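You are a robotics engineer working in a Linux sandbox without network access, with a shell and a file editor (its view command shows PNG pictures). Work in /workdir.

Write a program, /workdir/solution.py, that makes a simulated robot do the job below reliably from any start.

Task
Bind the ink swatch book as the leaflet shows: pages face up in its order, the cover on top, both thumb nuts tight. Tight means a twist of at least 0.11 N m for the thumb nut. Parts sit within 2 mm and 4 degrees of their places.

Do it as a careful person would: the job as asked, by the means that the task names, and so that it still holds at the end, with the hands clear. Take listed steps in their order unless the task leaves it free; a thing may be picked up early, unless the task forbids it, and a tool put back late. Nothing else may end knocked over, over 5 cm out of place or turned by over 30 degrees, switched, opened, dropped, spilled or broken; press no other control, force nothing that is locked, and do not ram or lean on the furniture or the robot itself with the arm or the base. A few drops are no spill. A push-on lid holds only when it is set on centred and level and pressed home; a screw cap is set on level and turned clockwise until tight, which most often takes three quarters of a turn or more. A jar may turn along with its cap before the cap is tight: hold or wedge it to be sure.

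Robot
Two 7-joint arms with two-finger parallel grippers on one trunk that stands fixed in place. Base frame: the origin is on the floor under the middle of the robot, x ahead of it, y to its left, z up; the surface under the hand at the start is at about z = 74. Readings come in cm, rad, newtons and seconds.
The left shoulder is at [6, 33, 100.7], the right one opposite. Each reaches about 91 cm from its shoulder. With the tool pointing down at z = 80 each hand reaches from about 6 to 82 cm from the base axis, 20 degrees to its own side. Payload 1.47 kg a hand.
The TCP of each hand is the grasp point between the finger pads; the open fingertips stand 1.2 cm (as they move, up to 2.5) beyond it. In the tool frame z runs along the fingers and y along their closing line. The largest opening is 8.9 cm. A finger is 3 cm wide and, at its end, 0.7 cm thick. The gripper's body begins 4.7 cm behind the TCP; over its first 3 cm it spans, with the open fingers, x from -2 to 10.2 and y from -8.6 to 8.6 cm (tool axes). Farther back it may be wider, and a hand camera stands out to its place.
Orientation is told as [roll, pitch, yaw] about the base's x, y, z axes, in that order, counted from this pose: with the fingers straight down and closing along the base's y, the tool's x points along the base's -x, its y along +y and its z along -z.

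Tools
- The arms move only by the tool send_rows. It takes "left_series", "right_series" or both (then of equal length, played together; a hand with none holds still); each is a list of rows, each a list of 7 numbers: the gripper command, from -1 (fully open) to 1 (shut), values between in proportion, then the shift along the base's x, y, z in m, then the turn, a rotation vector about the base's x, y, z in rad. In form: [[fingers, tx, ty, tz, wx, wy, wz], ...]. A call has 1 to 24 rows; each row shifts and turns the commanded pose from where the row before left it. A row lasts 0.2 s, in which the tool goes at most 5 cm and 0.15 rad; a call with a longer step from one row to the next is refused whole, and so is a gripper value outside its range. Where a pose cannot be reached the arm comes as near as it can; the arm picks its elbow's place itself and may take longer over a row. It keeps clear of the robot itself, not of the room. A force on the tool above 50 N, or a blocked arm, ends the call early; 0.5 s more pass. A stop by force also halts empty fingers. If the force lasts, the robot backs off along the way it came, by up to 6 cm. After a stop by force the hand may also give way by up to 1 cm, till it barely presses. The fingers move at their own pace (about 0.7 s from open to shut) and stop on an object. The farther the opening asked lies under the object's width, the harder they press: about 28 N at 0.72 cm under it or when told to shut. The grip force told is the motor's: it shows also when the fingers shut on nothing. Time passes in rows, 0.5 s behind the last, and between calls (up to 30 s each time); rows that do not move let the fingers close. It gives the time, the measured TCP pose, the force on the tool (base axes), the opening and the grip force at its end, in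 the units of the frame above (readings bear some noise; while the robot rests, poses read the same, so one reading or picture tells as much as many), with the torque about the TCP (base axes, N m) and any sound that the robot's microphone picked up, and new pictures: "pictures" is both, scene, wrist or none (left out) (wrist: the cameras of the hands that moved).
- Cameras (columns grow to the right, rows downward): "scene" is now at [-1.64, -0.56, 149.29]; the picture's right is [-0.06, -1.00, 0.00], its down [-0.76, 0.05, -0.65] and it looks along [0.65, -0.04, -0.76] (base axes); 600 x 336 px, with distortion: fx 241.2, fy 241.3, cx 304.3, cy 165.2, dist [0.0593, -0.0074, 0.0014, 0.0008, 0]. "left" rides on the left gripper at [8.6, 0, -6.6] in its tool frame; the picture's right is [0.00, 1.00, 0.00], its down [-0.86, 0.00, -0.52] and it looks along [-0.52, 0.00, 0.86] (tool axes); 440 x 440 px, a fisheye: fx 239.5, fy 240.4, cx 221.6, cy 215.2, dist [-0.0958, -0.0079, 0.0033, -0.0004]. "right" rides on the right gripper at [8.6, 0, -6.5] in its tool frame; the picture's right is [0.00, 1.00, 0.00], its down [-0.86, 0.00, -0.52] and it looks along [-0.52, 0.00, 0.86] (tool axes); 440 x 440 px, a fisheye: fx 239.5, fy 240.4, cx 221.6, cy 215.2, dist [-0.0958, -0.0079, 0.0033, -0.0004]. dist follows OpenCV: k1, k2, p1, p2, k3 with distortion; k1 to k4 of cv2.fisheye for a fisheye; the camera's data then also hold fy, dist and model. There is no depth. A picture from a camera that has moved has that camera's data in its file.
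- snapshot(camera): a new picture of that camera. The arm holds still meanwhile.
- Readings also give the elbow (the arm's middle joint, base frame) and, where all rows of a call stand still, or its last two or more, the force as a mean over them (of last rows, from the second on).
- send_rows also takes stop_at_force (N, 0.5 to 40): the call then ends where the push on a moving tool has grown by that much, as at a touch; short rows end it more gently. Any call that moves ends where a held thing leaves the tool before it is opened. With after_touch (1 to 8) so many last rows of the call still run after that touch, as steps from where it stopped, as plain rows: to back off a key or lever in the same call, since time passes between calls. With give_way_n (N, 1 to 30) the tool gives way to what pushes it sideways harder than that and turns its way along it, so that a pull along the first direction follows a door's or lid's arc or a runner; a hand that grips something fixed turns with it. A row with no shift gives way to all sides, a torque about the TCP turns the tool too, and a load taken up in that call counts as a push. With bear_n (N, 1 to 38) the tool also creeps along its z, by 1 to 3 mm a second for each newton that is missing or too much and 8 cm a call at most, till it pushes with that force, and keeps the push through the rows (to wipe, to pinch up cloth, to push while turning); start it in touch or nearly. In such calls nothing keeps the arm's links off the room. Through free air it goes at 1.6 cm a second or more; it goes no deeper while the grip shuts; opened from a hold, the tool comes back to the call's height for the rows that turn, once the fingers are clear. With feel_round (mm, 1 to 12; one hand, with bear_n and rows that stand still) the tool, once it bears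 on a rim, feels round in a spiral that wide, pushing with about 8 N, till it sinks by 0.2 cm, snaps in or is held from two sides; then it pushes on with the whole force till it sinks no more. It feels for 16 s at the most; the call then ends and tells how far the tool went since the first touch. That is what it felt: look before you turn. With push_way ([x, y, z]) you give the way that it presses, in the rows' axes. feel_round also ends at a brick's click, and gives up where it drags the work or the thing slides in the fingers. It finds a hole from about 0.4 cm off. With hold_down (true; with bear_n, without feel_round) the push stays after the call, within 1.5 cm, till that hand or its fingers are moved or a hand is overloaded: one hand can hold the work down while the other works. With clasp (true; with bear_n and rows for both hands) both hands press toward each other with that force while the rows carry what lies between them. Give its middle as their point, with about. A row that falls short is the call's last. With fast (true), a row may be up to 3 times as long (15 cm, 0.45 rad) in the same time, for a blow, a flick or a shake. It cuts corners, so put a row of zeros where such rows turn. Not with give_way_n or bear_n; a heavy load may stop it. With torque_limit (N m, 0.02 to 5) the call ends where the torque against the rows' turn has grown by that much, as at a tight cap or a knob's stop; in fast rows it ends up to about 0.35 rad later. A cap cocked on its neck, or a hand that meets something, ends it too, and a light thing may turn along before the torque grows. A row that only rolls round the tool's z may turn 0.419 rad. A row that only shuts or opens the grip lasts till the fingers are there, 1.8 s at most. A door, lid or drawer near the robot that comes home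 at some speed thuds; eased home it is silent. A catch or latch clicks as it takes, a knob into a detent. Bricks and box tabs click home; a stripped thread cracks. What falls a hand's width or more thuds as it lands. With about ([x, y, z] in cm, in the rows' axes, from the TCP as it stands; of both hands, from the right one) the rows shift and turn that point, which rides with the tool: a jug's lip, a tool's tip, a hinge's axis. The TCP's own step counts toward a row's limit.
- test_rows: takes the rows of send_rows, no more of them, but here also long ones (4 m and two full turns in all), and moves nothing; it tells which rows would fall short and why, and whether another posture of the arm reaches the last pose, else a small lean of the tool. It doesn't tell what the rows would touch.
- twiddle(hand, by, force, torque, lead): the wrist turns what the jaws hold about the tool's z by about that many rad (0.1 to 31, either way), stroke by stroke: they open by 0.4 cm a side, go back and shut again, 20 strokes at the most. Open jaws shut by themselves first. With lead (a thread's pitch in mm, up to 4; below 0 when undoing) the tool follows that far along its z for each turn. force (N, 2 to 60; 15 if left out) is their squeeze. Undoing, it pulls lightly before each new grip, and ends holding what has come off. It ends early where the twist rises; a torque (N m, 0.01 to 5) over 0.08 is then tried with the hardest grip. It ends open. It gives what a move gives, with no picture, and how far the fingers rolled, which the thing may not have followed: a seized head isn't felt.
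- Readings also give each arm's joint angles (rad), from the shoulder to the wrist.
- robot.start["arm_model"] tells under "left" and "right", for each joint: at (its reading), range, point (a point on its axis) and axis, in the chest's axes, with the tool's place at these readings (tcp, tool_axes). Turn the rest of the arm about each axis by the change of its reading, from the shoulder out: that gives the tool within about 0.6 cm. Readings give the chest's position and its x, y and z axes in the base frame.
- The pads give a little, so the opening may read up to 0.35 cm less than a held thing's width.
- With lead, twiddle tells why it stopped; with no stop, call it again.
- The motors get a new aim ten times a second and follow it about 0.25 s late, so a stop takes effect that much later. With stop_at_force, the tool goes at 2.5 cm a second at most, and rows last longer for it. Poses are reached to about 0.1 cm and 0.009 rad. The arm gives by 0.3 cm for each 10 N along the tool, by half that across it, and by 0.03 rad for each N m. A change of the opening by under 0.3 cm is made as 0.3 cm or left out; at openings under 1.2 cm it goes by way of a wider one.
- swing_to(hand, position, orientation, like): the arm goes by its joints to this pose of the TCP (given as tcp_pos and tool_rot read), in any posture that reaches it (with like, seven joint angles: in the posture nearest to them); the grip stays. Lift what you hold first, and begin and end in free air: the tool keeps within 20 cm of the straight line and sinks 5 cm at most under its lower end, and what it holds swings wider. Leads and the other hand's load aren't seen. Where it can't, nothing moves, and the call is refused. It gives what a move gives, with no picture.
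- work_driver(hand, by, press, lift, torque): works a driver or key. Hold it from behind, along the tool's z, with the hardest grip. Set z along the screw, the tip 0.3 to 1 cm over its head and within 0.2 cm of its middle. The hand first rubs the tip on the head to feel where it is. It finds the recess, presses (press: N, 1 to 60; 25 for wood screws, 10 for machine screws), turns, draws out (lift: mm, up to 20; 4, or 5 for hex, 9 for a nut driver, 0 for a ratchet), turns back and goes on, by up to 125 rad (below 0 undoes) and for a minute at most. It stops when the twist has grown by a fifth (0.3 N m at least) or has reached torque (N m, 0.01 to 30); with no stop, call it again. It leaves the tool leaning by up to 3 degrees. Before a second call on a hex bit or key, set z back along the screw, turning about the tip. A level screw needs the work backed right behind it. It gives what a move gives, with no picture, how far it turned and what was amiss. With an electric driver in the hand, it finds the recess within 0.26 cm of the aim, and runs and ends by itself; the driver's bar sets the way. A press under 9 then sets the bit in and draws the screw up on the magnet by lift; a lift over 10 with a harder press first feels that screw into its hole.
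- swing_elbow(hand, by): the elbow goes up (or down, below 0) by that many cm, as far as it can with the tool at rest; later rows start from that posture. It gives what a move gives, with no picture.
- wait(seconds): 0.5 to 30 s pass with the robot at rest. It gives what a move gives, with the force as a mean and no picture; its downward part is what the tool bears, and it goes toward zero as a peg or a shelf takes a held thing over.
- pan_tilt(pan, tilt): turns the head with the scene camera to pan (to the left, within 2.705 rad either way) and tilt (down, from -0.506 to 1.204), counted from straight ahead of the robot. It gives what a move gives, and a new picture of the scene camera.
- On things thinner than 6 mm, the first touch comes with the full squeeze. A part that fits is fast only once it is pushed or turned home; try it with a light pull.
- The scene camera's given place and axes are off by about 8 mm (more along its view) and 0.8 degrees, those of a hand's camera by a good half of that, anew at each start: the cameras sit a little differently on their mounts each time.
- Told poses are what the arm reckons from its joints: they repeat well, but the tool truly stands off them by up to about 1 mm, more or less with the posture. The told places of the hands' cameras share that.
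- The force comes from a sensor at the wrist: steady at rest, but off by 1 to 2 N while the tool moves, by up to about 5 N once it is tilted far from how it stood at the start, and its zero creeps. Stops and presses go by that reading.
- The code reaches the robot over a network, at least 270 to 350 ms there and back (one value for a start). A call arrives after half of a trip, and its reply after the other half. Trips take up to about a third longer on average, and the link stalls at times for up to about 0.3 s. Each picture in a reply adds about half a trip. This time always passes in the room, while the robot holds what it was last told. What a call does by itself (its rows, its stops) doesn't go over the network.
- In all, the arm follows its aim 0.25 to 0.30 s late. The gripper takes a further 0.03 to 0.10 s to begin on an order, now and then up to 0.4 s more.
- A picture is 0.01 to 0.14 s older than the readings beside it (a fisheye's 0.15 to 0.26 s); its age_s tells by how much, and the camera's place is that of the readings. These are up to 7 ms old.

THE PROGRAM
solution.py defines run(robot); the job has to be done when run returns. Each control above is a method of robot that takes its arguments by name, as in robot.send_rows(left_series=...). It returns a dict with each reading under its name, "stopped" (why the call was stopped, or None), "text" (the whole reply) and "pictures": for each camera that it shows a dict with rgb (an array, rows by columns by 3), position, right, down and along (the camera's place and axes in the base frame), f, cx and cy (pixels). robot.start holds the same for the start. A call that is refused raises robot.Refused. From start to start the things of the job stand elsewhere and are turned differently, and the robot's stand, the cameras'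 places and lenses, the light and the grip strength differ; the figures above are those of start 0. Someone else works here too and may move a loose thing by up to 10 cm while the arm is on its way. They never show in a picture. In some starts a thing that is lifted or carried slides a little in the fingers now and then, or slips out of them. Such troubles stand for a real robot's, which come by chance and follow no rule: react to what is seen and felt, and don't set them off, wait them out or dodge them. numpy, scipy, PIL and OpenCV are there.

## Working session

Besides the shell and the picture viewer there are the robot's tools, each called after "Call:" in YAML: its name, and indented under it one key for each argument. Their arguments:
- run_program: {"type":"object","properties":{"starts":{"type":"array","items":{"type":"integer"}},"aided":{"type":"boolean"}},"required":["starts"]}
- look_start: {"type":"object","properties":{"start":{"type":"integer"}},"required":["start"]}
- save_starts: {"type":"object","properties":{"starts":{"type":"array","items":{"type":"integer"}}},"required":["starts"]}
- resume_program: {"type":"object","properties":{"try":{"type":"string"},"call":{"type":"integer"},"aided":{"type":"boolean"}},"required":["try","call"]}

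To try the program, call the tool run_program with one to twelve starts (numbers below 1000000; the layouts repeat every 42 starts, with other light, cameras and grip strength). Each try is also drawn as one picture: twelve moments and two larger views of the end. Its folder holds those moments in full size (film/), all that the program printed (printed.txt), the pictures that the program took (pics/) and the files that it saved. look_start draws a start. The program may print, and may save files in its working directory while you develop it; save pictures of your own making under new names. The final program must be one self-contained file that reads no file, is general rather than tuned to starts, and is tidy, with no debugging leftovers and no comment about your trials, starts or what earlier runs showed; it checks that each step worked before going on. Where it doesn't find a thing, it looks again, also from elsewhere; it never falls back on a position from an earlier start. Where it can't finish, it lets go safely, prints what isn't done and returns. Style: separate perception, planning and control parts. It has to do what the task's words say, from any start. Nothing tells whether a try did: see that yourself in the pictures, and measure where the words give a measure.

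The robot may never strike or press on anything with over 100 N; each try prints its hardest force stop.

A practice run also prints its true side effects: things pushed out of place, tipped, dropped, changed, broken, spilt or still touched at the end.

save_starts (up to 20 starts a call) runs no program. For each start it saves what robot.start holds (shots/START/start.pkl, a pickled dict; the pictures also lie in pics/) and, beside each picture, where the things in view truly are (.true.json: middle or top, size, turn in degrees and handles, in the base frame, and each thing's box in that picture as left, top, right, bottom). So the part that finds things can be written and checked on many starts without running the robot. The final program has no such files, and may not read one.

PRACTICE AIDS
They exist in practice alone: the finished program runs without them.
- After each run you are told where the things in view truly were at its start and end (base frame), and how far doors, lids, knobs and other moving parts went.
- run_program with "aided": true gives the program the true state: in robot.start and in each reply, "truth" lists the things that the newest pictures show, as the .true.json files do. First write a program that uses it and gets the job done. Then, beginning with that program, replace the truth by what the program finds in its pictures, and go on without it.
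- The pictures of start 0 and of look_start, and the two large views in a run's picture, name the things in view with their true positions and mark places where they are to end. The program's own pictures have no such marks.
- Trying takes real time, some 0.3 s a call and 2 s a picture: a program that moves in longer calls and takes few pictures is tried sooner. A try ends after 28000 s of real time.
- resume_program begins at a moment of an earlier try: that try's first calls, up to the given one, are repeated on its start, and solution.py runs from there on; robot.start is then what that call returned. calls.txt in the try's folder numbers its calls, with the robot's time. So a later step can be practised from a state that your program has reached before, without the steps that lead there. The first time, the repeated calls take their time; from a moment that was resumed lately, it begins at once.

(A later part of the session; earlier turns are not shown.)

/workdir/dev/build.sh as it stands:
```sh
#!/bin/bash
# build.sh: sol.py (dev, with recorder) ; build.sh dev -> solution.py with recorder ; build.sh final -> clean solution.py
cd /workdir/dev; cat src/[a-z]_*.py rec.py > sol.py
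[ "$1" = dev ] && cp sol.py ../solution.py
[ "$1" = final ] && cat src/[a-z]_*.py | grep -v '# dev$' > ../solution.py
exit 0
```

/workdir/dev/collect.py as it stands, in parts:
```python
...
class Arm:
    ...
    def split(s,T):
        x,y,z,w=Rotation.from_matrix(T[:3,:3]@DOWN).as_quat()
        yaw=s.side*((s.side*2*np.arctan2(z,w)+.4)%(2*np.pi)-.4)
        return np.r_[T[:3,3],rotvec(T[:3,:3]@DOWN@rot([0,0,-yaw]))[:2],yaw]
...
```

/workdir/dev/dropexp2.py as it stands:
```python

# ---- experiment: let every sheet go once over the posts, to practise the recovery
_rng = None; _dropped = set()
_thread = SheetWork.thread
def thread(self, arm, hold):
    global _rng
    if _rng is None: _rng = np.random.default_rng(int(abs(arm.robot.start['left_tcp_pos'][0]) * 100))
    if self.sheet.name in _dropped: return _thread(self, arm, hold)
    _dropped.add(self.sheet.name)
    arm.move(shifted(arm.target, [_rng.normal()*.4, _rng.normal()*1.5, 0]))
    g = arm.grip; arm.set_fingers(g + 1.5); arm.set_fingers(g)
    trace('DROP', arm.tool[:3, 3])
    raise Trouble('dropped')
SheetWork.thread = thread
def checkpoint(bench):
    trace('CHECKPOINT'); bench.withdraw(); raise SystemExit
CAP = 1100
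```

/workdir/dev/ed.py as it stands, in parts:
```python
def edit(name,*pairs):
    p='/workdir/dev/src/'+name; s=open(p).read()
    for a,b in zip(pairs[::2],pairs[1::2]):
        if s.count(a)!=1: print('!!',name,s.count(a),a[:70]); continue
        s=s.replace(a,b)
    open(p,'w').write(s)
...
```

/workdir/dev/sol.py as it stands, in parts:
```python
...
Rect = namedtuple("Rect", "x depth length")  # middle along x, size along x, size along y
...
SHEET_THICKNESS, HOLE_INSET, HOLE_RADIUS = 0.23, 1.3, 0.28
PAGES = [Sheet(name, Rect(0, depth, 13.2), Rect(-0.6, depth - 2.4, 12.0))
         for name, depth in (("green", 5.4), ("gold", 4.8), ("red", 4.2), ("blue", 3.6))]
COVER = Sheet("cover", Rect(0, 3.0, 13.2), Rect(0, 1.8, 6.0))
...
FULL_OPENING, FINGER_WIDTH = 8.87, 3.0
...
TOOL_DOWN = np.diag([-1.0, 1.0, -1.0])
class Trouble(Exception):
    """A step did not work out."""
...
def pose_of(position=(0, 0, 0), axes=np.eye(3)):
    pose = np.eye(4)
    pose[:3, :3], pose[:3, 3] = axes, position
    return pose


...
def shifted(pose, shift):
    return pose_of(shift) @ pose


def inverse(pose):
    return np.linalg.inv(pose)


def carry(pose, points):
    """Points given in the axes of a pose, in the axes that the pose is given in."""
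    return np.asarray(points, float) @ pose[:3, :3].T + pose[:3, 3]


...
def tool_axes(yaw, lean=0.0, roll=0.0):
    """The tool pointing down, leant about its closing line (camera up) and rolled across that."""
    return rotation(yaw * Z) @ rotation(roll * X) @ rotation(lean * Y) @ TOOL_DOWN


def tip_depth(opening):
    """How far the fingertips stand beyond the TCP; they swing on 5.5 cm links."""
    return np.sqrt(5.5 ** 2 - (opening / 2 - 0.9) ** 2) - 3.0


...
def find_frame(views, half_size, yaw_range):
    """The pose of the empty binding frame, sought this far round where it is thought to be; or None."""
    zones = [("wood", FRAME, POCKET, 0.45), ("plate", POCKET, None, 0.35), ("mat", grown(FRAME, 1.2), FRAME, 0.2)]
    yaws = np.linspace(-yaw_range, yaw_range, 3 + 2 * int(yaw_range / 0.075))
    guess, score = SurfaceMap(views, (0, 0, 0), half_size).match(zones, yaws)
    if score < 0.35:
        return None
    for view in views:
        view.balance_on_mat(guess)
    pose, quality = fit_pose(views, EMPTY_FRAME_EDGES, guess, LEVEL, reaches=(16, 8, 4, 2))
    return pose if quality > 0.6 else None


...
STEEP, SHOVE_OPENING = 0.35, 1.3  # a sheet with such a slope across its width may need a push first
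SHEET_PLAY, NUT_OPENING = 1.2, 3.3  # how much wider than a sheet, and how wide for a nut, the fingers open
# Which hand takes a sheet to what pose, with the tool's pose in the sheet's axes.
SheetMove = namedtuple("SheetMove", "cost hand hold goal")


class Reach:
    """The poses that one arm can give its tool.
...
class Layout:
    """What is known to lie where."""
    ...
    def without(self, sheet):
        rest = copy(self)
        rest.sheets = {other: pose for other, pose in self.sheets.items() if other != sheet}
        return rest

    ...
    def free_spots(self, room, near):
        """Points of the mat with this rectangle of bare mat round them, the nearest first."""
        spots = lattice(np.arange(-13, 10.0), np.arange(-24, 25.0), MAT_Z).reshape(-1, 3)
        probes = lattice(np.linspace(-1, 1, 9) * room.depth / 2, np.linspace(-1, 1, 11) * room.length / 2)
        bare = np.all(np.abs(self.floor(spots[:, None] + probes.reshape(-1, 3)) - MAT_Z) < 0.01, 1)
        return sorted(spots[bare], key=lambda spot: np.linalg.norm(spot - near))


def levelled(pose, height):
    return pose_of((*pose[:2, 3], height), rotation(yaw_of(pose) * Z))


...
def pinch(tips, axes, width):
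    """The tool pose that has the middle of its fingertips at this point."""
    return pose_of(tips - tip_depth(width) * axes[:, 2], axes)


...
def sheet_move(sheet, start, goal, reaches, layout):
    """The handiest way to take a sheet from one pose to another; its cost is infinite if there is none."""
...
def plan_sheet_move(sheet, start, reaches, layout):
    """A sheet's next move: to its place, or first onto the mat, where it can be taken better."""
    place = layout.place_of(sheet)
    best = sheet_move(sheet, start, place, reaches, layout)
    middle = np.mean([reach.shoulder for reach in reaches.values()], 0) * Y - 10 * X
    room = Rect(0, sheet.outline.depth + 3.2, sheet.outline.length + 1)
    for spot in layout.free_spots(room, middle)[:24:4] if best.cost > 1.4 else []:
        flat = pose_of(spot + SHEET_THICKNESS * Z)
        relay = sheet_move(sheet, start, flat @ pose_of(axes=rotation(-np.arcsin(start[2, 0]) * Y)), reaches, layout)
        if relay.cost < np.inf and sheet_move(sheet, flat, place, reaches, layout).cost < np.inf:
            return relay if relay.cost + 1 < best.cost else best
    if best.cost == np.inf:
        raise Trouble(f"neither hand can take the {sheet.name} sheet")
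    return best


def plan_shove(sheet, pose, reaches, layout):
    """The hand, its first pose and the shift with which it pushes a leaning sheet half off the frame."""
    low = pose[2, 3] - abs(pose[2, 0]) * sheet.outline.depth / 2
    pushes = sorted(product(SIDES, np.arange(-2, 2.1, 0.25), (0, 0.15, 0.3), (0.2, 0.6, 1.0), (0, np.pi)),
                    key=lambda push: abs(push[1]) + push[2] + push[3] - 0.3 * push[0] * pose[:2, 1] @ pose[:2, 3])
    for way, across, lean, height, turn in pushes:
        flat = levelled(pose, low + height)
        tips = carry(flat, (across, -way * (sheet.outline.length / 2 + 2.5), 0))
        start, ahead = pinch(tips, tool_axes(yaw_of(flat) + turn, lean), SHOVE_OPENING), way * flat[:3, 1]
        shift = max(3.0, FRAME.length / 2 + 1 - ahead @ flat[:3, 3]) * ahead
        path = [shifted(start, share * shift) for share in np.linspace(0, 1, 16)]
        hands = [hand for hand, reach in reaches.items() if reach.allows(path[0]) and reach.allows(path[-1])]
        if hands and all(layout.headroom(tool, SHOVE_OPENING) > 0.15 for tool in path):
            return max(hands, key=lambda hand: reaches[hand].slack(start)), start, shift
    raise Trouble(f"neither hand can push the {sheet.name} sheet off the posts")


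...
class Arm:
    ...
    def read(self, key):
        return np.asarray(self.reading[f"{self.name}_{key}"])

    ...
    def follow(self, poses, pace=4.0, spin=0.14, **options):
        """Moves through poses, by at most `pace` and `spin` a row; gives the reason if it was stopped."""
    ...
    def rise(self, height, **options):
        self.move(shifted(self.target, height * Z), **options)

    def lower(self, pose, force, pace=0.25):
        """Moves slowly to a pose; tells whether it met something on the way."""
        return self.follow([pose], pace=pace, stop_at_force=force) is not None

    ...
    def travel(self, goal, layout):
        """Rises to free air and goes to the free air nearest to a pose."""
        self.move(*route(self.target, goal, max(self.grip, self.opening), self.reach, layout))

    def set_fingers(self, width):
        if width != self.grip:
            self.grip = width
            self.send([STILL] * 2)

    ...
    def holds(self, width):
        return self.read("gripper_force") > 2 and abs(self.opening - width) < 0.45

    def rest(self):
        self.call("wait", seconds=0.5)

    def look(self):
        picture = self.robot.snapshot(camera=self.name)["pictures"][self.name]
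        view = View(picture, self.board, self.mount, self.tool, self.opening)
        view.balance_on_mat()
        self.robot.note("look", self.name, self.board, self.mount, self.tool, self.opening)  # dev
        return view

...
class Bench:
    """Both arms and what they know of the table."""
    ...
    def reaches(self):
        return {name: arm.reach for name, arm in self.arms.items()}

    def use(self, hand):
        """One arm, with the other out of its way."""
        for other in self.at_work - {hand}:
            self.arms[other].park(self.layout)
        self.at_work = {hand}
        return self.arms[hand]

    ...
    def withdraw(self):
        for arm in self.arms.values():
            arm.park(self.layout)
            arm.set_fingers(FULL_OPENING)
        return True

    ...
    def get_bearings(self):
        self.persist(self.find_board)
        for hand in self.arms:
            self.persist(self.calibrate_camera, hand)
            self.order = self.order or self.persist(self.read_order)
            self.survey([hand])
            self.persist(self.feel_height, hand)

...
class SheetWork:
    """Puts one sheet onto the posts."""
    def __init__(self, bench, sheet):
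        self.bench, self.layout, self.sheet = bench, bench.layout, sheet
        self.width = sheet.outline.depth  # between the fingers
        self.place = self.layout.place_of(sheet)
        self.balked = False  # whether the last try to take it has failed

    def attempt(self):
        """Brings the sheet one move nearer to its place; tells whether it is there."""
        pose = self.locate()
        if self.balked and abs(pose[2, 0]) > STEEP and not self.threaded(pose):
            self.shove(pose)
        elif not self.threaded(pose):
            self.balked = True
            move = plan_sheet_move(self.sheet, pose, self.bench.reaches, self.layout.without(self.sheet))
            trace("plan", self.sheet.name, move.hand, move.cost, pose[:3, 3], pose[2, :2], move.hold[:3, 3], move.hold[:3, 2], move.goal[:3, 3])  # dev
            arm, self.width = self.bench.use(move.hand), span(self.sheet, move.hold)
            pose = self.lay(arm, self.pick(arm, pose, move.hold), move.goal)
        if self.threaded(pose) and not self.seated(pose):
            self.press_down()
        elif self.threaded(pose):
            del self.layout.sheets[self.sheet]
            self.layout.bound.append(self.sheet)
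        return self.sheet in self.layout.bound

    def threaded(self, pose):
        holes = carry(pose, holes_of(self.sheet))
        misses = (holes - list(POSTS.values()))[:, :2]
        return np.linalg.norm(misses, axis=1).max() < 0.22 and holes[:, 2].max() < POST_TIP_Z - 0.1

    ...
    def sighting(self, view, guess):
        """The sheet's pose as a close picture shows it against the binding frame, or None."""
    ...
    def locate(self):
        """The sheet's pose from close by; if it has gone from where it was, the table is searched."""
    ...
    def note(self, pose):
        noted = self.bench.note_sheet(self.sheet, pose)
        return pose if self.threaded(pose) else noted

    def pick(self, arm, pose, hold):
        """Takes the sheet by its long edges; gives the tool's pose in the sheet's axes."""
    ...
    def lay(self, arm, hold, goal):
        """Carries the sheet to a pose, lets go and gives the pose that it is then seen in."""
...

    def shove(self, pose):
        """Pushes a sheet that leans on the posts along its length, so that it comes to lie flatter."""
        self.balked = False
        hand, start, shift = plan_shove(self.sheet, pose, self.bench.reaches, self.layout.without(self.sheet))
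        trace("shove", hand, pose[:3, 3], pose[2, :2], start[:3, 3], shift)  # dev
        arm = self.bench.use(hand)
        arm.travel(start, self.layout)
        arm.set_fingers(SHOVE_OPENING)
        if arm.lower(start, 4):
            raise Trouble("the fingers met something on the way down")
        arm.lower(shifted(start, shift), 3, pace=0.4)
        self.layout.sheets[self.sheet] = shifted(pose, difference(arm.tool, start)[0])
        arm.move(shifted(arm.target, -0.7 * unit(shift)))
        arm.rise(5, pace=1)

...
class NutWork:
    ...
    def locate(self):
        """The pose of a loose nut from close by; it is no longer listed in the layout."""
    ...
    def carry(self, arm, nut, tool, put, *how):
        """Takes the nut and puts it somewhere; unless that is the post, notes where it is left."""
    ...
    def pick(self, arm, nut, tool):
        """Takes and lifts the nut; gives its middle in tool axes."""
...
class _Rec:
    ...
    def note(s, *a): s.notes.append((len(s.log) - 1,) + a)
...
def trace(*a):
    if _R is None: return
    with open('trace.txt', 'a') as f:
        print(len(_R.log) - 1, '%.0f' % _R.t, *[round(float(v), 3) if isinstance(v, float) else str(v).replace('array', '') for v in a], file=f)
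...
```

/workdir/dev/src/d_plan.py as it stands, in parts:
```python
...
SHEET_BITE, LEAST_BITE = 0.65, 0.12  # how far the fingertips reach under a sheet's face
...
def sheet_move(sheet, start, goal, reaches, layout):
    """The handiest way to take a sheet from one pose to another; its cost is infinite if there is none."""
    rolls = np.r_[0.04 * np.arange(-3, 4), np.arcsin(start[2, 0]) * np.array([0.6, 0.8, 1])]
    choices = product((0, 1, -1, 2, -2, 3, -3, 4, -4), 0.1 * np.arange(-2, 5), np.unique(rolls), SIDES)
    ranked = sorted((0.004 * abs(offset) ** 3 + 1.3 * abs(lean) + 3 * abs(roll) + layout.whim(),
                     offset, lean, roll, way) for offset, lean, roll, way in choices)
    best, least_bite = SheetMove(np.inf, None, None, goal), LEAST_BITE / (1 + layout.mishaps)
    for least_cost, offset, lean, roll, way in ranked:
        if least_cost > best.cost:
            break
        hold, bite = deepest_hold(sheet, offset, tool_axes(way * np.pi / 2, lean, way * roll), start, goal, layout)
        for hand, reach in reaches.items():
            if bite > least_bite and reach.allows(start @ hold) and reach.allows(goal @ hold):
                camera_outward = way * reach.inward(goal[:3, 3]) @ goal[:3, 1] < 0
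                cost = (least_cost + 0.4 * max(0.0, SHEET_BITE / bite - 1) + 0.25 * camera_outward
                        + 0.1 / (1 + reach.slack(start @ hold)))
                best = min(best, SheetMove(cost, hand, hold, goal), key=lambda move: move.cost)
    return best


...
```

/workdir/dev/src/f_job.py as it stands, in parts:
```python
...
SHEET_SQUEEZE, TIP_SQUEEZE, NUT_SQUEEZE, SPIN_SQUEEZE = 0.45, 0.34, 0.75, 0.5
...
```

```bash
cd /workdir/dev; cp -r src old/src8; cat ed.py; python3 - <<'E'
from ed import *
edit('d_plan.py','''            return relay if relay.cost + 1 < best.cost else best
    if best.cost == np.inf:
        raise Trouble(f"neither hand can take the {sheet.name} sheet")
    return best
''','''            return min(best, relay._replace(cost=relay.cost + 1), key=lambda move: move.cost)
    return best
''','''with which it pushes a leaning sheet half off the frame."""''','''with which it pushes a leaning sheet half off the frame; or None."""''',
'''    raise Trouble(f"neither hand can push the {sheet.name} sheet off the posts")''','''    return None''',
'''if best.cost > 1.4 else []''','''if best.cost > AWKWARD else []''',
'''SheetMove = namedtuple("SheetMove", "cost hand hold goal")
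''','''SheetMove = namedtuple("SheetMove", "cost hand hold goal")
AWKWARD = 1.4  # the cost above which a detour is worth while
''')
edit('f_job.py','''        if self.balked and abs(pose[2, 0]) > STEEP and not self.threaded(pose):
            self.shove(pose)
        elif not self.threaded(pose):
            self.balked = True
            move = plan_sheet_move(self.sheet, pose, self.bench.reaches, self.layout.without(self.sheet))
''','''        if not self.threaded(pose):
            situation = self.sheet, pose, self.bench.reaches, self.layout.without(self.sheet)
            move = plan_sheet_move(*situation)
            push = abs(pose[2, 0]) > STEEP and (self.balked or move.cost > AWKWARD) and plan_shove(*situation)
            self.balked = not push
            if push:
                return self.shove(pose, *push)
            if move.cost == np.inf:
                raise Trouble(f"neither hand can take the {self.sheet.name} sheet")
''','''    def shove(self, pose):''','''    def shove(self, pose, hand, start, shift):''','''        self.balked = False
        hand, start, shift = plan_shove(self.sheet, pose, self.bench.reaches, self.layout.without(self.sheet))
''','')
E
cat > pinchexp.py <<'E'

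# ---- experiment: many ways to pinch a sheet off the mat
def _run(robot):
    bench = Bench(robot); bench.get_bearings(); L = bench.layout
    rng = np.random.default_rng(int(abs(robot.start['left_tcp_pos'][0]) * 100))
    sheet = (PAGES + [COVER, COVER])[rng.integers(6)]
    w = SheetWork(bench, sheet)
    pose = w.locate(); rest = L.without(sheet)
    middle = np.mean([r.shoulder for r in bench.reaches.values()], 0) * Y - 10 * X
    spot = rest.free_spots(Rect(0, sheet.outline.depth + 3.2, sheet.outline.length + 1), middle)[0]
    flat = pose_of(spot + SHEET_THICKNESS * Z)
    move = sheet_move(sheet, pose, flat, bench.reaches, rest)
    arm = bench.use(move.hand); w.width = sheet.outline.depth
    pose = w.lay(arm, w.pick(arm, pose, move.hold), flat)
    way = 1 if (move.hold @ pose_of(axes=TOOL_DOWN))[1, 0] > 0 else -1
    for n in range(40):
        lean = rng.choice([0, 0.08, 0.16, 0.3, 0.5]); lift = rng.choice([-0.18, -0.1, -0.02, 0.05]); steps = [(0.34, 0, -0.34), (0.45, 0.12, -0.21), (0.2, -0.3), (0.2, -0.2), (0.2, -0.45)][rng.integers(5)]
        try:
            axes = tool_axes(way * np.pi / 2, lean)
            tool = pose @ pinch((1.5 * np.sin(lean)) * Z, axes, w.width)
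            arm.set_fingers(w.width + SHEET_PLAY)
            arm.move(shifted(tool, 2 * Z))
            p = w.sighting(arm.look(), pose)
            if p is None: pose = w.locate(); arm = bench.use(move.hand); arm.travel(tool, L); continue
            pose = w.note(pose @ levelled(inverse(pose) @ p, 0.0))
            tool = pose @ pinch((1.5 * np.sin(lean)) * Z, axes, w.width)
            arm.move(shifted(tool, 0.1 * Z), pace=0.6)
            t = arm.lower(shifted(arm.target, -0.95 * Z), 3, pace=0.07); z0 = arm.tool[2, 3]; f0 = arm.read('ft_force')[2]
            tipz = carry(arm.tool, tip_depth(arm.opening) * Z)[2]
            arm.follow([shifted(arm.target, ((tip_depth(w.width) - tip_depth(arm.opening)) * np.cos(lean) + lift) * Z)])
            for s in steps: arm.set_fingers(w.width + s)
            rec = (sheet.name, lean, lift, steps, t, tipz, f0, '|', arm.opening - w.width, arm.read('gripper_force'), arm.tool[2, 3] - z0, arm.read('ft_force')[2])
            down = arm.target; ok = 0
            try:
                arm.rise(1.5, pace=0.8); ok = int(arm.holds(w.width))
                if ok:
                    a = arm.target; arm.move(shifted(a, 4 * Y), shifted(a, 4 * Z), a); ok += int(arm.holds(w.width))
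                    g = flat @ inverse(pose) @ down
                    arm.move(shifted(g, 0.6 * Z), shifted(g, 0.2 * Z), pace=0.8); pose = flat
            except Trouble: pass
            trace('PINCH', *rec, '|', ok, arm.opening - w.width)
        except Trouble as e:
            trace('TROUBLE', e); arm.follow([shifted(arm.target, 3 * Z)])
    arm.set_fingers(FULL_OPENING); bench.withdraw()
E
./build.sh; cat sol.py pinchexp.py > ../solution.py; python3 -c "import ast;ast.parse(open('/workdir/solution.py').read())"
```

```text
def edit(name,*pairs):
    p='/workdir/dev/src/'+name; s=open(p).read()
    for a,b in zip(pairs[::2],pairs[1::2]):
        if s.count(a)!=1: print('!!',name,s.count(a),a[:70]); continue
        s=s.replace(a,b)
    open(p,'w').write(s)
def block(name,start,end,new):
    p='/workdir/dev/src/'+name; s=open(p).read()
    assert s.count(start)==1,(start,s.count(start))
    i=s.index(start); j=s.index(end,i+1) if end else len(s)
    open(p,'w').write(s[:i]+new+s[j:])
```

Call:
run_program:
  starts: [378,379,380,381,382,384,385,388]
  aided: true

```text
start 378: the program ran to its end; ended at 887 s after 520 calls; force stops 0; side effects: none; picture: runs/040_start378/film.png
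truly, at the start (base frame, cm): green swatch page middle [67.1, -22.5, 75.8], turned -90.0 degrees; gold swatch page middle [51.9, -22.5, 75.8], turned -90.0 degrees; red swatch page middle [67.7, 13.5, 75.8], turned -90.0 degrees; blue swatch page middle [60.0, -22.5, 75.8], turned -90.0 degrees; swatch book cover middle [60.3, 13.5, 75.8], turned -90.0 degrees; thumb nut middle [51.5, 2.6, 75.4], turned -101.0 degrees; thumb nut middle [50.4, -11.3, 75.4], turned 143.0 degrees; binding board middle [61.5, -4.5, 74.8], turned -90.0 degrees; binding plate middle [63.5, -4.5, 76.1], turned -90.0 degrees
truly, at the end (base frame, cm): green swatch page middle [67.1, -22.5, 75.8], turned -90.0 degrees; gold swatch page middle [51.9, -22.5, 75.8], turned -90.0 degrees; red swatch page middle [67.7, 13.5, 75.8], turned -90.0 degrees; blue swatch page middle [60.0, -22.5, 75.8], turned -90.0 degrees; swatch book cover middle [55.4, -6.5, 75.0], turned -90.0 degrees; thumb nut middle [51.5, 2.6, 75.4], turned -101.0 degrees; thumb nut middle [50.4, -11.3, 75.4], turned 143.0 degrees; binding board middle [61.5, -4.5, 74.8], turned -90.0 degrees; binding plate middle [63.5, -4.5, 76.1], turned -90.0 degrees

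start 379: the program ran to its end; ended at 157 s after 67 calls; force stops 0; side effects: none; picture: runs/040_start379/film.png
truly, at the start (base frame, cm): green swatch page middle [72.1, -12.5, 75.8], turned -90.0 degrees; gold swatch page middle [56.9, -12.5, 75.8], turned -90.0 degrees; red swatch page middle [72.7, 23.5, 75.8], turned -90.0 degrees; blue swatch page middle [65.0, -12.5, 75.8], turned -90.0 degrees; swatch book cover middle [65.3, 23.5, 75.8], turned -90.0 degrees; thumb nut middle [54.0, 21.9, 75.4], turned -45.0 degrees; thumb nut middle [55.0, 7.7, 75.4], turned 77.0 degrees
truly, at the end (base frame, cm): green swatch page middle [72.1, -12.5, 75.8], turned -90.0 degrees; gold swatch page middle [56.9, -12.5, 75.8], turned -90.0 degrees; red swatch page middle [72.7, 23.5, 75.8], turned -90.0 degrees; blue swatch page middle [65.0, -12.5, 75.8], turned -90.0 degrees; swatch book cover middle [65.3, 23.5, 75.8], turned -90.0 degrees; thumb nut middle [55.0, 7.7, 75.4], turned 77.0 degrees; binding plate middle [68.5, 5.5, 76.1], turned -90.0 degrees; binding board middle [66.5, 5.5, 74.8], turned -90.0 degrees; swatch book leaflet middle [93.1, -0.7, 87.3], turned -92.0 degrees
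EXC

start 380: the program ran to its end; ended at 918 s after 524 calls; force stops 0; side effects: none; picture: runs/040_start380/film.png
truly, at the start (base frame, cm): green swatch page middle [67.1, -17.5, 75.8], turned -90.0 degrees; gold swatch page middle [51.9, -17.5, 75.8], turned -90.0 degrees; red swatch page middle [67.7, 18.5, 75.8], turned -90.0 degrees; blue swatch page middle [60.0, -17.5, 75.8], turned -90.0 degrees; swatch book cover middle [60.3, 18.5, 75.8], turned -90.0 degrees; thumb nut middle [49.6, 19.1, 75.4], turned 166.0 degrees; thumb nut middle [46.6, 8.1, 75.0], turned -92.0 degrees; binding board middle [61.5, 0.5, 74.8], turned -90.0 degrees; binding plate middle [63.4, 0.5, 76.1], turned -90.0 degrees
truly, at the end (base frame, cm): green swatch page middle [67.1, -17.5, 75.8], turned -90.0 degrees; gold swatch page middle [51.9, -17.5, 75.8], turned -90.0 degrees; red swatch page middle [53.3, 0.5, 75.0], turned -90.0 degrees; blue swatch page middle [60.0, -17.5, 75.8], turned -90.0 degrees; swatch book cover middle [60.3, 18.5, 75.8], turned -90.0 degrees; thumb nut middle [49.6, 19.1, 75.4], turned 166.0 degrees; thumb nut middle [46.6, 8.1, 75.0], turned -92.0 degrees

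start 381: the program ran to its end; ended at 897 s after 513 calls; force stops 0; side effects: none; picture: runs/040_start381/film.png
truly, at the start (base frame, cm): green swatch page middle [72.1, -22.5, 75.8], turned -90.0 degrees; gold swatch page middle [56.9, -22.5, 75.8], turned -90.0 degrees; red swatch page middle [72.7, 13.5, 75.8], turned -90.0 degrees; blue swatch page middle [65.0, -22.5, 75.8], turned -90.0 degrees; swatch book cover middle [65.3, 13.5, 75.8], turned -90.0 degrees; thumb nut middle [55.2, 7.0, 75.4], turned 89.0 degrees; thumb nut middle [54.5, 12.4, 75.4], turned 159.0 degrees; binding board middle [66.5, -4.5, 74.8], turned -90.0 degrees; binding plate middle [68.5, -4.5, 76.1], turned -90.0 degrees
truly, at the end (base frame, cm): green swatch page middle [72.1, -22.5, 75.8], turned -90.0 degrees; gold swatch page middle [56.9, -22.5, 75.8], turned -90.0 degrees; red swatch page middle [58.4, -1.5, 75.0], turned -90.0 degrees; blue swatch page middle [65.0, -22.5, 75.8], turned -90.0 degrees; swatch book cover middle [65.3, 13.5, 75.8], turned -90.0 degrees; thumb nut middle [55.2, 7.0, 75.4], turned 89.0 degrees; thumb nut middle [54.5, 12.4, 75.4], turned 159.0 degrees

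start 382: the program ran to its end; ended at 865 s after 524 calls; force stops 0; side effects: none; picture: runs/040_start382/film.png
truly, at the start (base frame, cm): green swatch page middle [72.1, -17.5, 75.8], turned -90.0 degrees; gold swatch page middle [56.9, -17.5, 75.8], turned -90.0 degrees; red swatch page middle [72.7, 18.5, 75.8], turned -90.0 degrees; blue swatch page middle [65.0, -17.5, 75.8], turned -90.0 degrees; swatch book cover middle [65.3, 18.5, 75.8], turned -90.0 degrees; thumb nut middle [60.7, 6.4, 75.4], turned 39.0 degrees; thumb nut middle [55.4, -1.7, 75.4], turned 87.0 degrees; binding board middle [66.5, 0.5, 74.8], turned -90.0 degrees; binding plate middle [68.4, 0.5, 76.1], turned -90.0 degrees
truly, at the end (base frame, cm): green swatch page middle [72.1, -17.5, 75.8], turned -90.0 degrees; gold swatch page middle [56.9, -17.5, 75.8], turned -90.0 degrees; red swatch page middle [72.7, 18.5, 75.8], turned -90.0 degrees; blue swatch page middle [60.6, -1.7, 75.0], turned -90.0 degrees; swatch book cover middle [65.3, 18.5, 75.8], turned -90.0 degrees; thumb nut middle [60.7, 6.4, 75.4], turned 39.0 degrees; thumb nut middle [55.4, -1.7, 75.4], turned 87.0 degrees

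start 384: the program ran to its end; ended at 864 s after 518 calls; force stops 0; side effects: none; picture: runs/040_start384/film.png
truly, at the start (base frame, cm): green swatch page middle [67.1, -12.5, 75.8], turned -90.0 degrees; gold swatch page middle [51.9, -12.5, 75.8], turned -90.0 degrees; red swatch page middle [67.7, 23.5, 75.8], turned -90.0 degrees; blue swatch page middle [60.0, -12.5, 75.8], turned -90.0 degrees; swatch book cover middle [60.3, 23.5, 75.8], turned -90.0 degrees; thumb nut middle [54.0, 32.1, 75.4], turned 139.0 degrees; thumb nut middle [48.4, 3.9, 75.4], turned -74.0 degrees; binding board middle [61.5, 5.5, 74.8], turned -90.0 degrees; binding plate middle [63.4, 5.5, 76.1], turned -90.0 degrees
truly, at the end (base frame, cm): green swatch page middle [54.5, 1.5, 75.0], turned -90.0 degrees; gold swatch page middle [51.9, -12.5, 75.8], turned -90.0 degrees; red swatch page middle [67.7, 23.5, 75.8], turned -90.0 degrees; blue swatch page middle [60.0, -12.5, 75.8], turned -90.0 degrees; swatch book cover middle [60.3, 23.5, 75.8], turned -90.0 degrees; thumb nut middle [54.0, 32.1, 75.4], turned 139.0 degrees; thumb nut middle [48.4, 3.9, 75.4], turned -74.0 degrees; binding board middle [61.5, 5.5, 74.8], turned -90.0 degrees; binding plate middle [63.4, 5.5, 76.1], turned -90.0 degrees

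start 385: the program ran to its end; ended at 897 s after 512 calls; force stops 0; side effects: none; picture: runs/040_start385/film.png
truly, at the start (base frame, cm): green swatch page middle [67.1, -27.5, 75.8], turned -90.0 degrees; gold swatch page middle [51.9, -27.5, 75.8], turned -90.0 degrees; red swatch page middle [67.7, 8.5, 75.8], turned -90.0 degrees; blue swatch page middle [60.0, -27.5, 75.8], turned -90.0 degrees; swatch book cover middle [60.3, 8.5, 75.8], turned -90.0 degrees; thumb nut middle [50.1, 6.8, 75.4], turned -94.0 degrees; thumb nut middle [45.6, -7.8, 74.5], turned 161.0 degrees; binding board middle [61.5, -9.5, 74.8], turned -90.0 degrees; binding plate middle [63.5, -9.5, 76.1], turned -90.0 degrees
truly, at the end (base frame, cm): green swatch page middle [53.5, -1.4, 75.0], turned -90.0 degrees; gold swatch page middle [51.9, -27.5, 75.8], turned -90.0 degrees; red swatch page middle [67.7, 8.5, 75.8], turned -90.0 degrees; blue swatch page middle [60.0, -27.5, 75.8], turned -90.0 degrees; swatch book cover middle [60.3, 8.5, 75.8], turned -90.0 degrees; thumb nut middle [50.1, 6.8, 75.4], turned -94.0 degrees; thumb nut middle [45.6, -7.8, 74.5], turned 161.0 degrees; binding board middle [61.5, -9.5, 74.8], turned -90.0 degrees; binding plate middle [63.5, -9.5, 76.1], turned -90.0 degrees

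start 388: the program ran to its end; ended at 875 s after 510 calls; force stops 0; side effects: none; picture: runs/040_start388/film.png
truly, at the start (base frame, cm): green swatch page middle [72.1, -27.5, 75.8], turned -90.0 degrees; gold swatch page middle [56.9, -27.5, 75.8], turned -90.0 degrees; red swatch page middle [72.7, 8.5, 75.8], turned -90.0 degrees; blue swatch page middle [65.0, -27.5, 75.8], turned -90.0 degrees; swatch book cover middle [65.3, 8.5, 75.8], turned -90.0 degrees; thumb nut middle [51.8, -1.6, 74.9], turned 77.0 degrees; thumb nut middle [50.5, 14.8, 74.5], turned 142.0 degrees
truly, at the end (base frame, cm): green swatch page middle [72.1, -27.5, 75.8], turned -90.0 degrees; gold swatch page middle [56.9, -27.5, 75.8], turned -90.0 degrees; red swatch page middle [58.4, 4.4, 75.0], turned -90.0 degrees; blue swatch page middle [65.0, -27.5, 75.8], turned -90.0 degrees; swatch book cover middle [65.3, 8.5, 75.8], turned -90.0 degrees; thumb nut middle [51.8, -1.5, 74.9], turned 80.0 degrees; thumb nut middle [50.5, 14.8, 74.5], turned 142.0 degrees; binding board middle [66.5, -9.5, 74.8], turned -90.0 degrees; binding plate middle [68.5, -9.5, 76.1], turned -90.0 degrees
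```

```bash
cd /workdir/dev; tail -12 ../runs/040_start379/trace.txt | cut -c1-220; cat > psum.py <<'E'
import glob,re,sys,collections,numpy as np
rows=[]
for f in sorted(glob.glob('/workdir/runs/%03d_*/trace.txt'%int(sys.argv[1]))):
    for l in open(f):
        if 'PINCH' not in l: continue
        a,b,c=l.split('|'); st=re.search(r'\(.*\)',a).group(0); w=a.replace(st,'S').split()
        rows.append(dict(start=f.split('/')[3][-3:],name=w[3],lean=float(w[4]),lift=float(w[5]),steps=st,ok=int(c.split()[0]),b=b))
print(len(rows))
def tab(*keys):
    d=collections.defaultdict(list)
    for r in rows: d[tuple(r[k] for k in keys)].append(r['ok'])
    for k in sorted(d): print(k,'%d/%d'%(sum(v==2 for v in d[k]),len(d[k])),'ones',sum(v==1 for v in d[k]))
    print()
tab('start','name');tab('lean');tab('lift');tab('steps');tab('lean','lift')
E
python3 psum.py 40
```

```text
56 125 survey right {'red': ([ 4.301, 18.027,  0.73 ]), 'cover': ([-3.103, 18.014,  0.73 ]), 'green': ([  3.591, -17.961,   0.73 ]), 'gold': ([-11.611, -17.944,   0.73 ]), 'blue': ([ -3.527, -17.977,   0.73 ])} [([-13.53
60 143 stopped right : the force on the tool changed   along as the tool got [-7.994 -0.004  2.314] [ 0.4 -0.3  0.8]
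61 143 felt right 0.114 75.232 [ 0.4 -0.3  0.8]
67 156 Traceback (most recent call last):
  File "solution.py", line 1737, in run
    try: _run(_R)
         ~~~~^^^^
  File "solution.py", line 1749, in _run
    spot = rest.free_spots(Rect(0, sheet.outline.depth + 3.2, sheet.outline.length + 1), middle)[0]
           ~~~~~~~~~~~~~~~~~~~~~~~~~~~~~~~~~~~~~~~~~~~~~~~~~~~~~~~~~~~~~~~~~~~~~~~~~~~~~~~~~~~~~^^^
IndexError: list index out of range

277
('378', 'cover') 30/40 ones 1
('380', 'red') 30/40 ones 1
('381', 'red') 26/40 ones 3
('382', 'blue') 30/39 ones 2
('384', 'green') 30/39 ones 3
('385', 'green') 28/40 ones 0
('388', 'red') 25/39 ones 4

(0.0,) 29/66 ones 5
(0.08,) 12/49 ones 6
(0.16,) 57/57 ones 0
(0.3,) 54/58 ones 3
(0.5,) 47/47 ones 0

(-0.18,) 50/66 ones 6
(-0.1,) 43/56 ones 4
(-0.02,) 60/78 ones 3
(0.05,) 46/77 ones 1

('(0.2, -0.2)',) 52/68 ones 2
('(0.2, -0.3)',) 39/58 ones 4
('(0.2, -0.45)',) 39/54 ones 3
('(0.34, 0, -0.34)',) 28/50 ones 5
('(0.45, 0.12, -0.21)',) 41/47 ones 0

(0.0, -0.18) 8/14 ones 2
(0.0, -0.1) 7/12 ones 1
(0.0, -0.02) 13/20 ones 1
(0.0, 0.05) 1/20 ones 1
(0.08, -0.18) 5/13 ones 2
(0.08, -0.1) 3/11 ones 3
(0.08, -0.02) 4/14 ones 1
(0.08, 0.05) 0/11 ones 0
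(0.16, -0.18) 13/13 ones 0
(0.16, -0.1) 12/12 ones 0
(0.16, -0.02) 17/17 ones 0
(0.16, 0.05) 15/15 ones 0
(0.3, -0.18) 11/13 ones 2
(0.3, -0.1) 14/14 ones 0
(0.3, -0.02) 17/18 ones 1
(0.3, 0.05) 12/13 ones 0
(0.5, -0.18) 13/13 ones 0
(0.5, -0.1) 7/7 ones 0
(0.5, -0.02) 9/9 ones 0
(0.5, 0.05) 18/18 ones 0
```

```bash
cd /workdir/dev; cat >> psum.py <<'E'
for r in rows: r['L']=r['lean']>.1
tab('L','steps')
E
python3 psum.py 40 | tail -12; grep -n "TIP_SQUEEZE\|LEAST_BITE\|AWKWARD" src/*.py; sed -n '/^class SheetWork/,/def threaded/p' src/f_job.py
```

```text
(False, '(0.2, -0.2)') 11/27 ones 2
(False, '(0.2, -0.3)') 5/22 ones 2
(False, '(0.2, -0.45)') 7/22 ones 3
(False, '(0.34, 0, -0.34)') 5/25 ones 4
(False, '(0.45, 0.12, -0.21)') 13/19 ones 0
(True, '(0.2, -0.2)') 41/41 ones 0
(True, '(0.2, -0.3)') 34/36 ones 2
(True, '(0.2, -0.45)') 32/32 ones 0
(True, '(0.34, 0, -0.34)') 23/25 ones 1
(True, '(0.45, 0.12, -0.21)') 28/28 ones 0

src/d_plan.py:8:SHEET_BITE, LEAST_BITE = 0.65, 0.12  # how far the fingertips reach under a sheet's face
src/d_plan.py:15:AWKWARD = 1.4  # the cost above which a detour is worth while
src/d_plan.py:212:    best, least_bite = SheetMove(np.inf, None, None, goal), LEAST_BITE / (1 + layout.mishaps)
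src/d_plan.py:232:    for spot in layout.free_spots(room, middle)[:24:4] if best.cost > AWKWARD else []:
src/f_job.py:9:SHEET_SQUEEZE, TIP_SQUEEZE, NUT_SQUEEZE, SPIN_SQUEEZE = 0.45, 0.34, 0.75, 0.5
src/f_job.py:189:            push = abs(pose[2, 0]) > STEEP and (self.balked or move.cost > AWKWARD) and plan_shove(*situation)
src/f_job.py:266:        for play in (TIP_SQUEEZE, 0):
src/f_job.py:268:        arm.take(self.width, TIP_SQUEEZE)
class SheetWork:
    """Puts one sheet onto the posts."""

    def __init__(self, bench, sheet):
        self.bench, self.layout, self.sheet = bench, bench.layout, sheet
        self.width = sheet.outline.depth  # between the fingers
        self.place = self.layout.place_of(sheet)
        self.balked = False  # whether the last try to take it has failed

    def attempt(self):
        """Brings the sheet one move nearer to its place; tells whether it is there."""
        pose = self.locate()
        if not self.threaded(pose):
            situation = self.sheet, pose, self.bench.reaches, self.layout.without(self.sheet)
            move = plan_sheet_move(*situation)
            push = abs(pose[2, 0]) > STEEP and (self.balked or move.cost > AWKWARD) and plan_shove(*situation)
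            self.balked = not push
            if push:
                return self.shove(pose, *push)
            if move.cost == np.inf:
                raise Trouble(f"neither hand can take the {self.sheet.name} sheet")
            trace("plan", self.sheet.name, move.hand, move.cost, pose[:3, 3], pose[2, :2], move.hold[:3, 3], move.hold[:3, 2], move.goal[:3, 3])  # dev
            arm, self.width = self.bench.use(move.hand), span(self.sheet, move.hold)
            pose = self.lay(arm, self.pick(arm, pose, move.hold), move.goal)
        if self.threaded(pose) and not self.seated(pose):
            self.press_down()
        elif self.threaded(pose):
            del self.layout.sheets[self.sheet]
            self.layout.bound.append(self.sheet)
        return self.sheet in self.layout.bound

    def threaded(self, pose):
```

```bash
cd /workdir/dev; python3 - <<'E'
from ed import *
edit('f_job.py','= 0.45, 0.34, 0.75, 0.5','= 0.45, 0.21, 0.75, 0.5','for play in (TIP_SQUEEZE, 0):','for play in (0.45, 0.12):')
edit('d_plan.py','''        for hand, reach in reaches.items():
            if bite > least_bite and''','''        slippery = bite < 0.33 and abs(lean) < 0.15  # a shallow bite holds well only with the fingertips' corners
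        for hand, reach in reaches.items():
            if bite > least_bite and''','''max(0.0, SHEET_BITE / bite - 1) + 0.25 * camera_outward
''','''max(0.0, SHEET_BITE / bite - 1) + 0.8 * slippery + 0.25 * camera_outward
''')
E
./build.sh; cat tplan.py | head -40; cat tdrop.py | head -50
```

```text
from sol import *
import time
REL={'green':(5.6,-18),'gold':(-9.6,-18),'blue':(-1.5,-18),'red':(6.2,18),'cover':(-1.2,18)}
for bx,by in [(61.5,-9.5),(61.5,10.5),(66.5,-9.5),(66.5,-4.5),(66.5,.5),(66.5,10.5),(71.5,-9.5),(71.5,.5),(71.5,10.5)]:
    F=np.array([bx+1.95,by,75.2]); R={h:Reach(np.array([6,33*s,100.7])-F) for h,s in (('left',1),('right',-1))}
    L=Layout()
    for sh in PAGES+[COVER]:
        L.sheets[sh]=pose_of((REL[sh.name][0]-1.95,REL[sh.name][1],.73)); L.risers[sh]=shifted(L.sheets[sh],-.23*Z)
    print(bx,by,[[turning_lean(p,r) for r in R.values()] for p in POSTS.values()],end=' ')
    t=time.time()
    for sh in PAGES+[COVER]:
        try:
            c,h,hold,g=plan_sheet_move(sh,L.sheets[sh],R,L.without(sh))
            tip=carry(hold,[0,0,tip_depth(sh.outline.depth)])
            print('|',sh.name[:2],h[0],'%.1f %.2f'%(tip[1],tip[2]),hold[:2,2].round(2),int(np.sign(hold[1,0])),'relay%s'%g[:2,3] if g[2,3]<0 else '',end='')
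        except Trouble as e: print('|',sh.name,'NONE',end='')
        del L.sheets[sh]; L.bound.append(sh)
    print(' %.1fs'%(time.time()-t))
from sol import *
import pickle,time,sys
ALL=PAGES+[COVER]; HOME=dict(green=(3.65,-18),gold=(-11.55,-18),red=(4.25,18),blue=(-3.47,-18),cover=(-3.15,18))
LAY=[(61.5,.5)]*5+[(61.5,-4.5),(61.5,5.5),(61.5,-9.5),(61.5,10.5),(66.5,-9.5),(66.5,-4.5),(66.5,.5),(66.5,5.5),(66.5,10.5),(71.5,-9.5)]
rng=np.random.default_rng(0); C=[]
for n,(k,f,P) in list(enumerate(pickle.load(open('drops.pkl','rb'))))[::int(sys.argv[1])]:
    bx,by=LAY[n%len(LAY)]
    F=np.array([bx+1.95,by,75.2]); R={h:Reach(np.array([6,33*s,100.7])-F) for h,s in (('left',1),('right',-1))}
    L=Layout(); L.bound=ALL[:k]; sh=ALL[k]
    for s in ALL: L.risers[s]=pose_of((*HOME[s.name],.5))
    for s in ALL[k+1:]: L.sheets[s]=settled_sheet(P[s.name])
    p=settled_sheet(P[sh.name]); t=time.time()
    try:
        c,h,hold,g=plan_sheet_move(sh,p,R,L)
        msg='%.2f %s tip %s rel %s world roll %.2f %s'%(c,h[0],carry(hold,[0,0,tip_depth(span(sh,hold))]),hold[:2,2],(p@hold)[2,1],'RELAY' if g[2,3]<0 else '')
    except Trouble: c=9; msg='NONE'
    C.append(c)
    if c>1.8: print(n,bx,by,sh.name,p[:3,3],'slope',p[2,:2],'yaw %.2f'%yaw_of(p),msg,'%.1fs'%(time.time()-t))
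print(np.histogram(C,[0,.6,1,1.4,1.8,2.5,3.5,8,10]))
```

```bash
cd /workdir/dev; cat old/src8/[a-z]_*.py rec.py > sol_old.py; cat > tcmp.py <<'E'
import sol, sol_old, numpy as np, itertools
from multiprocessing import Pool
REL={'green':(5.6,-18),'gold':(-9.6,-18),'blue':(-1.5,-18),'red':(6.2,18),'cover':(-1.2,18)}
def one(a):
    bx,by,order=a; out=[]
    for M in (sol_old,sol):
        F=np.array([bx+1.95,by,75.2]); R={h:M.Reach(np.array([6,33*s,100.7])-F) for h,s in (('left',1),('right',-1))}
        L=M.Layout(); res=[]
        for sh in M.PAGES+[M.COVER]:
            L.sheets[sh]=M.pose_of((REL[sh.name][0]-1.95,REL[sh.name][1],.73)); L.risers[sh]=M.shifted(L.sheets[sh],-.23*M.Z)
        for sh in [M.PAGES[i] for i in order]+[M.COVER]:
            c,h,hold,g=M.plan_sheet_move(sh,L.sheets[sh],R,L.without(sh))
            res.append((sh.name,round(c,2),h,tuple(hold[:3,2:].round(2).ravel()),g[2,3]<0))
            del L.sheets[sh]; L.bound.append(sh)
        out.append(res)
    return a,out
jobs=[(bx,by,o) for bx in (61.5,66.5,71.5) for by in (-9.5,-4.5,.5,5.5,10.5) for o in ((3,2,1,0),(0,1,2,3))]
with Pool(4) as p:
    for a,(o,n) in p.imap(one,jobs):
        print(a,[r[1] for r in n],[ (x,y) for x,y in zip(o,n) if x!=y])
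E
nproc; time OMP_NUM_THREADS=1 python3 tcmp.py
```

```text
2
(61.5, -9.5, (3, 2, 1, 0)) [0.01, 0.05, 0.0, 0.01, 0.02] []
(61.5, -9.5, (0, 1, 2, 3)) [0.01, 0.0, 0.05, 0.01, 0.02] []
(61.5, -4.5, (3, 2, 1, 0)) [0.01, 0.01, 0.0, 0.01, 0.01] []
(61.5, -4.5, (0, 1, 2, 3)) [0.01, 0.0, 0.01, 0.01, 0.01] []
(61.5, 0.5, (3, 2, 1, 0)) [0.01, 0.01, 0.0, 0.01, 0.01] []
(61.5, 0.5, (0, 1, 2, 3)) [0.01, 0.0, 0.01, 0.01, 0.01] []
(61.5, 5.5, (3, 2, 1, 0)) [0.01, 0.01, 0.0, 0.01, 0.01] []
(61.5, 5.5, (0, 1, 2, 3)) [0.01, 0.0, 0.01, 0.01, 0.01] []
(61.5, 10.5, (3, 2, 1, 0)) [0.02, 0.01, 0.01, 0.05, 0.01] []
(61.5, 10.5, (0, 1, 2, 3)) [0.05, 0.01, 0.01, 0.02, 0.01] []
(66.5, -9.5, (3, 2, 1, 0)) [0.01, 0.51, 0.0, 0.02, 0.16] []
(66.5, -9.5, (0, 1, 2, 3)) [0.02, 0.0, 0.51, 0.01, 0.16] []
(66.5, -4.5, (3, 2, 1, 0)) [0.01, 0.25, 0.0, 0.02, 0.27] []
(66.5, -4.5, (0, 1, 2, 3)) [0.02, 0.0, 0.25, 0.01, 0.27] []
(66.5, 0.5, (3, 2, 1, 0)) [0.04, 0.02, 0.01, 0.02, 0.01] []
(66.5, 0.5, (0, 1, 2, 3)) [0.02, 0.01, 0.02, 0.04, 0.01] []
(66.5, 5.5, (3, 2, 1, 0)) [0.29, 0.02, 0.02, 0.18, 0.01] []
(66.5, 5.5, (0, 1, 2, 3)) [0.18, 0.02, 0.02, 0.29, 0.01] []
(66.5, 10.5, (3, 2, 1, 0)) [0.07, 0.02, 0.01, 0.44, 0.01] []
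(66.5, 10.5, (0, 1, 2, 3)) [0.44, 0.01, 0.02, 0.07, 0.01] []
(71.5, -9.5, (3, 2, 1, 0)) [0.13, 1.81, 0.11, 0.16, 0.59] [(('red', 0.81, 'left', (0.08, -0.16, -0.3, 3.63, -0.95, 2.03), True), ('red', 1.81, 'left', (0.08, -0.16, -0.3, 3.63, -0.95, 2.03), True))]
(71.5, -9.5, (0, 1, 2, 3)) [0.16, 0.11, 1.81, 0.13, 0.59] [(('red', 0.81, 'left', (0.08, -0.16, -0.3, 3.63, -0.95, 2.03), True), ('red', 1.81, 'left', (0.08, -0.16, -0.3, 3.63, -0.95, 2.03), True))]
(71.5, -4.5, (3, 2, 1, 0)) [0.36, 0.84, 0.29, 0.3, 0.88] []
(71.5, -4.5, (0, 1, 2, 3)) [0.3, 0.29, 0.84, 0.36, 0.88] []
(71.5, 0.5, (3, 2, 1, 0)) [0.62, 0.55, 0.52, 0.56, 0.62] []
(71.5, 0.5, (0, 1, 2, 3)) [0.56, 0.52, 0.55, 0.62, 0.62] []
(71.5, 5.5, (3, 2, 1, 0)) [0.81, 0.32, 0.28, 0.88, 0.36] []
(71.5, 5.5, (0, 1, 2, 3)) [0.88, 0.28, 0.32, 0.81, 0.36] []
(71.5, 10.5, (3, 2, 1, 0)) [0.48, 0.18, 0.05, 1.63, 0.14] []
(71.5, 10.5, (0, 1, 2, 3)) [1.63, 0.05, 0.18, 0.48, 0.14] []
real	0m50.674s
user	1m37.278s
sys	0m0.498s
```

```bash
cd /workdir/dev; ls ../runs | grep ^039; cat sol.py dropexp2.py > ../solution.py
```

```text
039_start378
039_start379
039_start380
039_start381
039_start382
039_start384
039_start385
039_start388
039_start399
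039_start410
039_start415
039_start419
```

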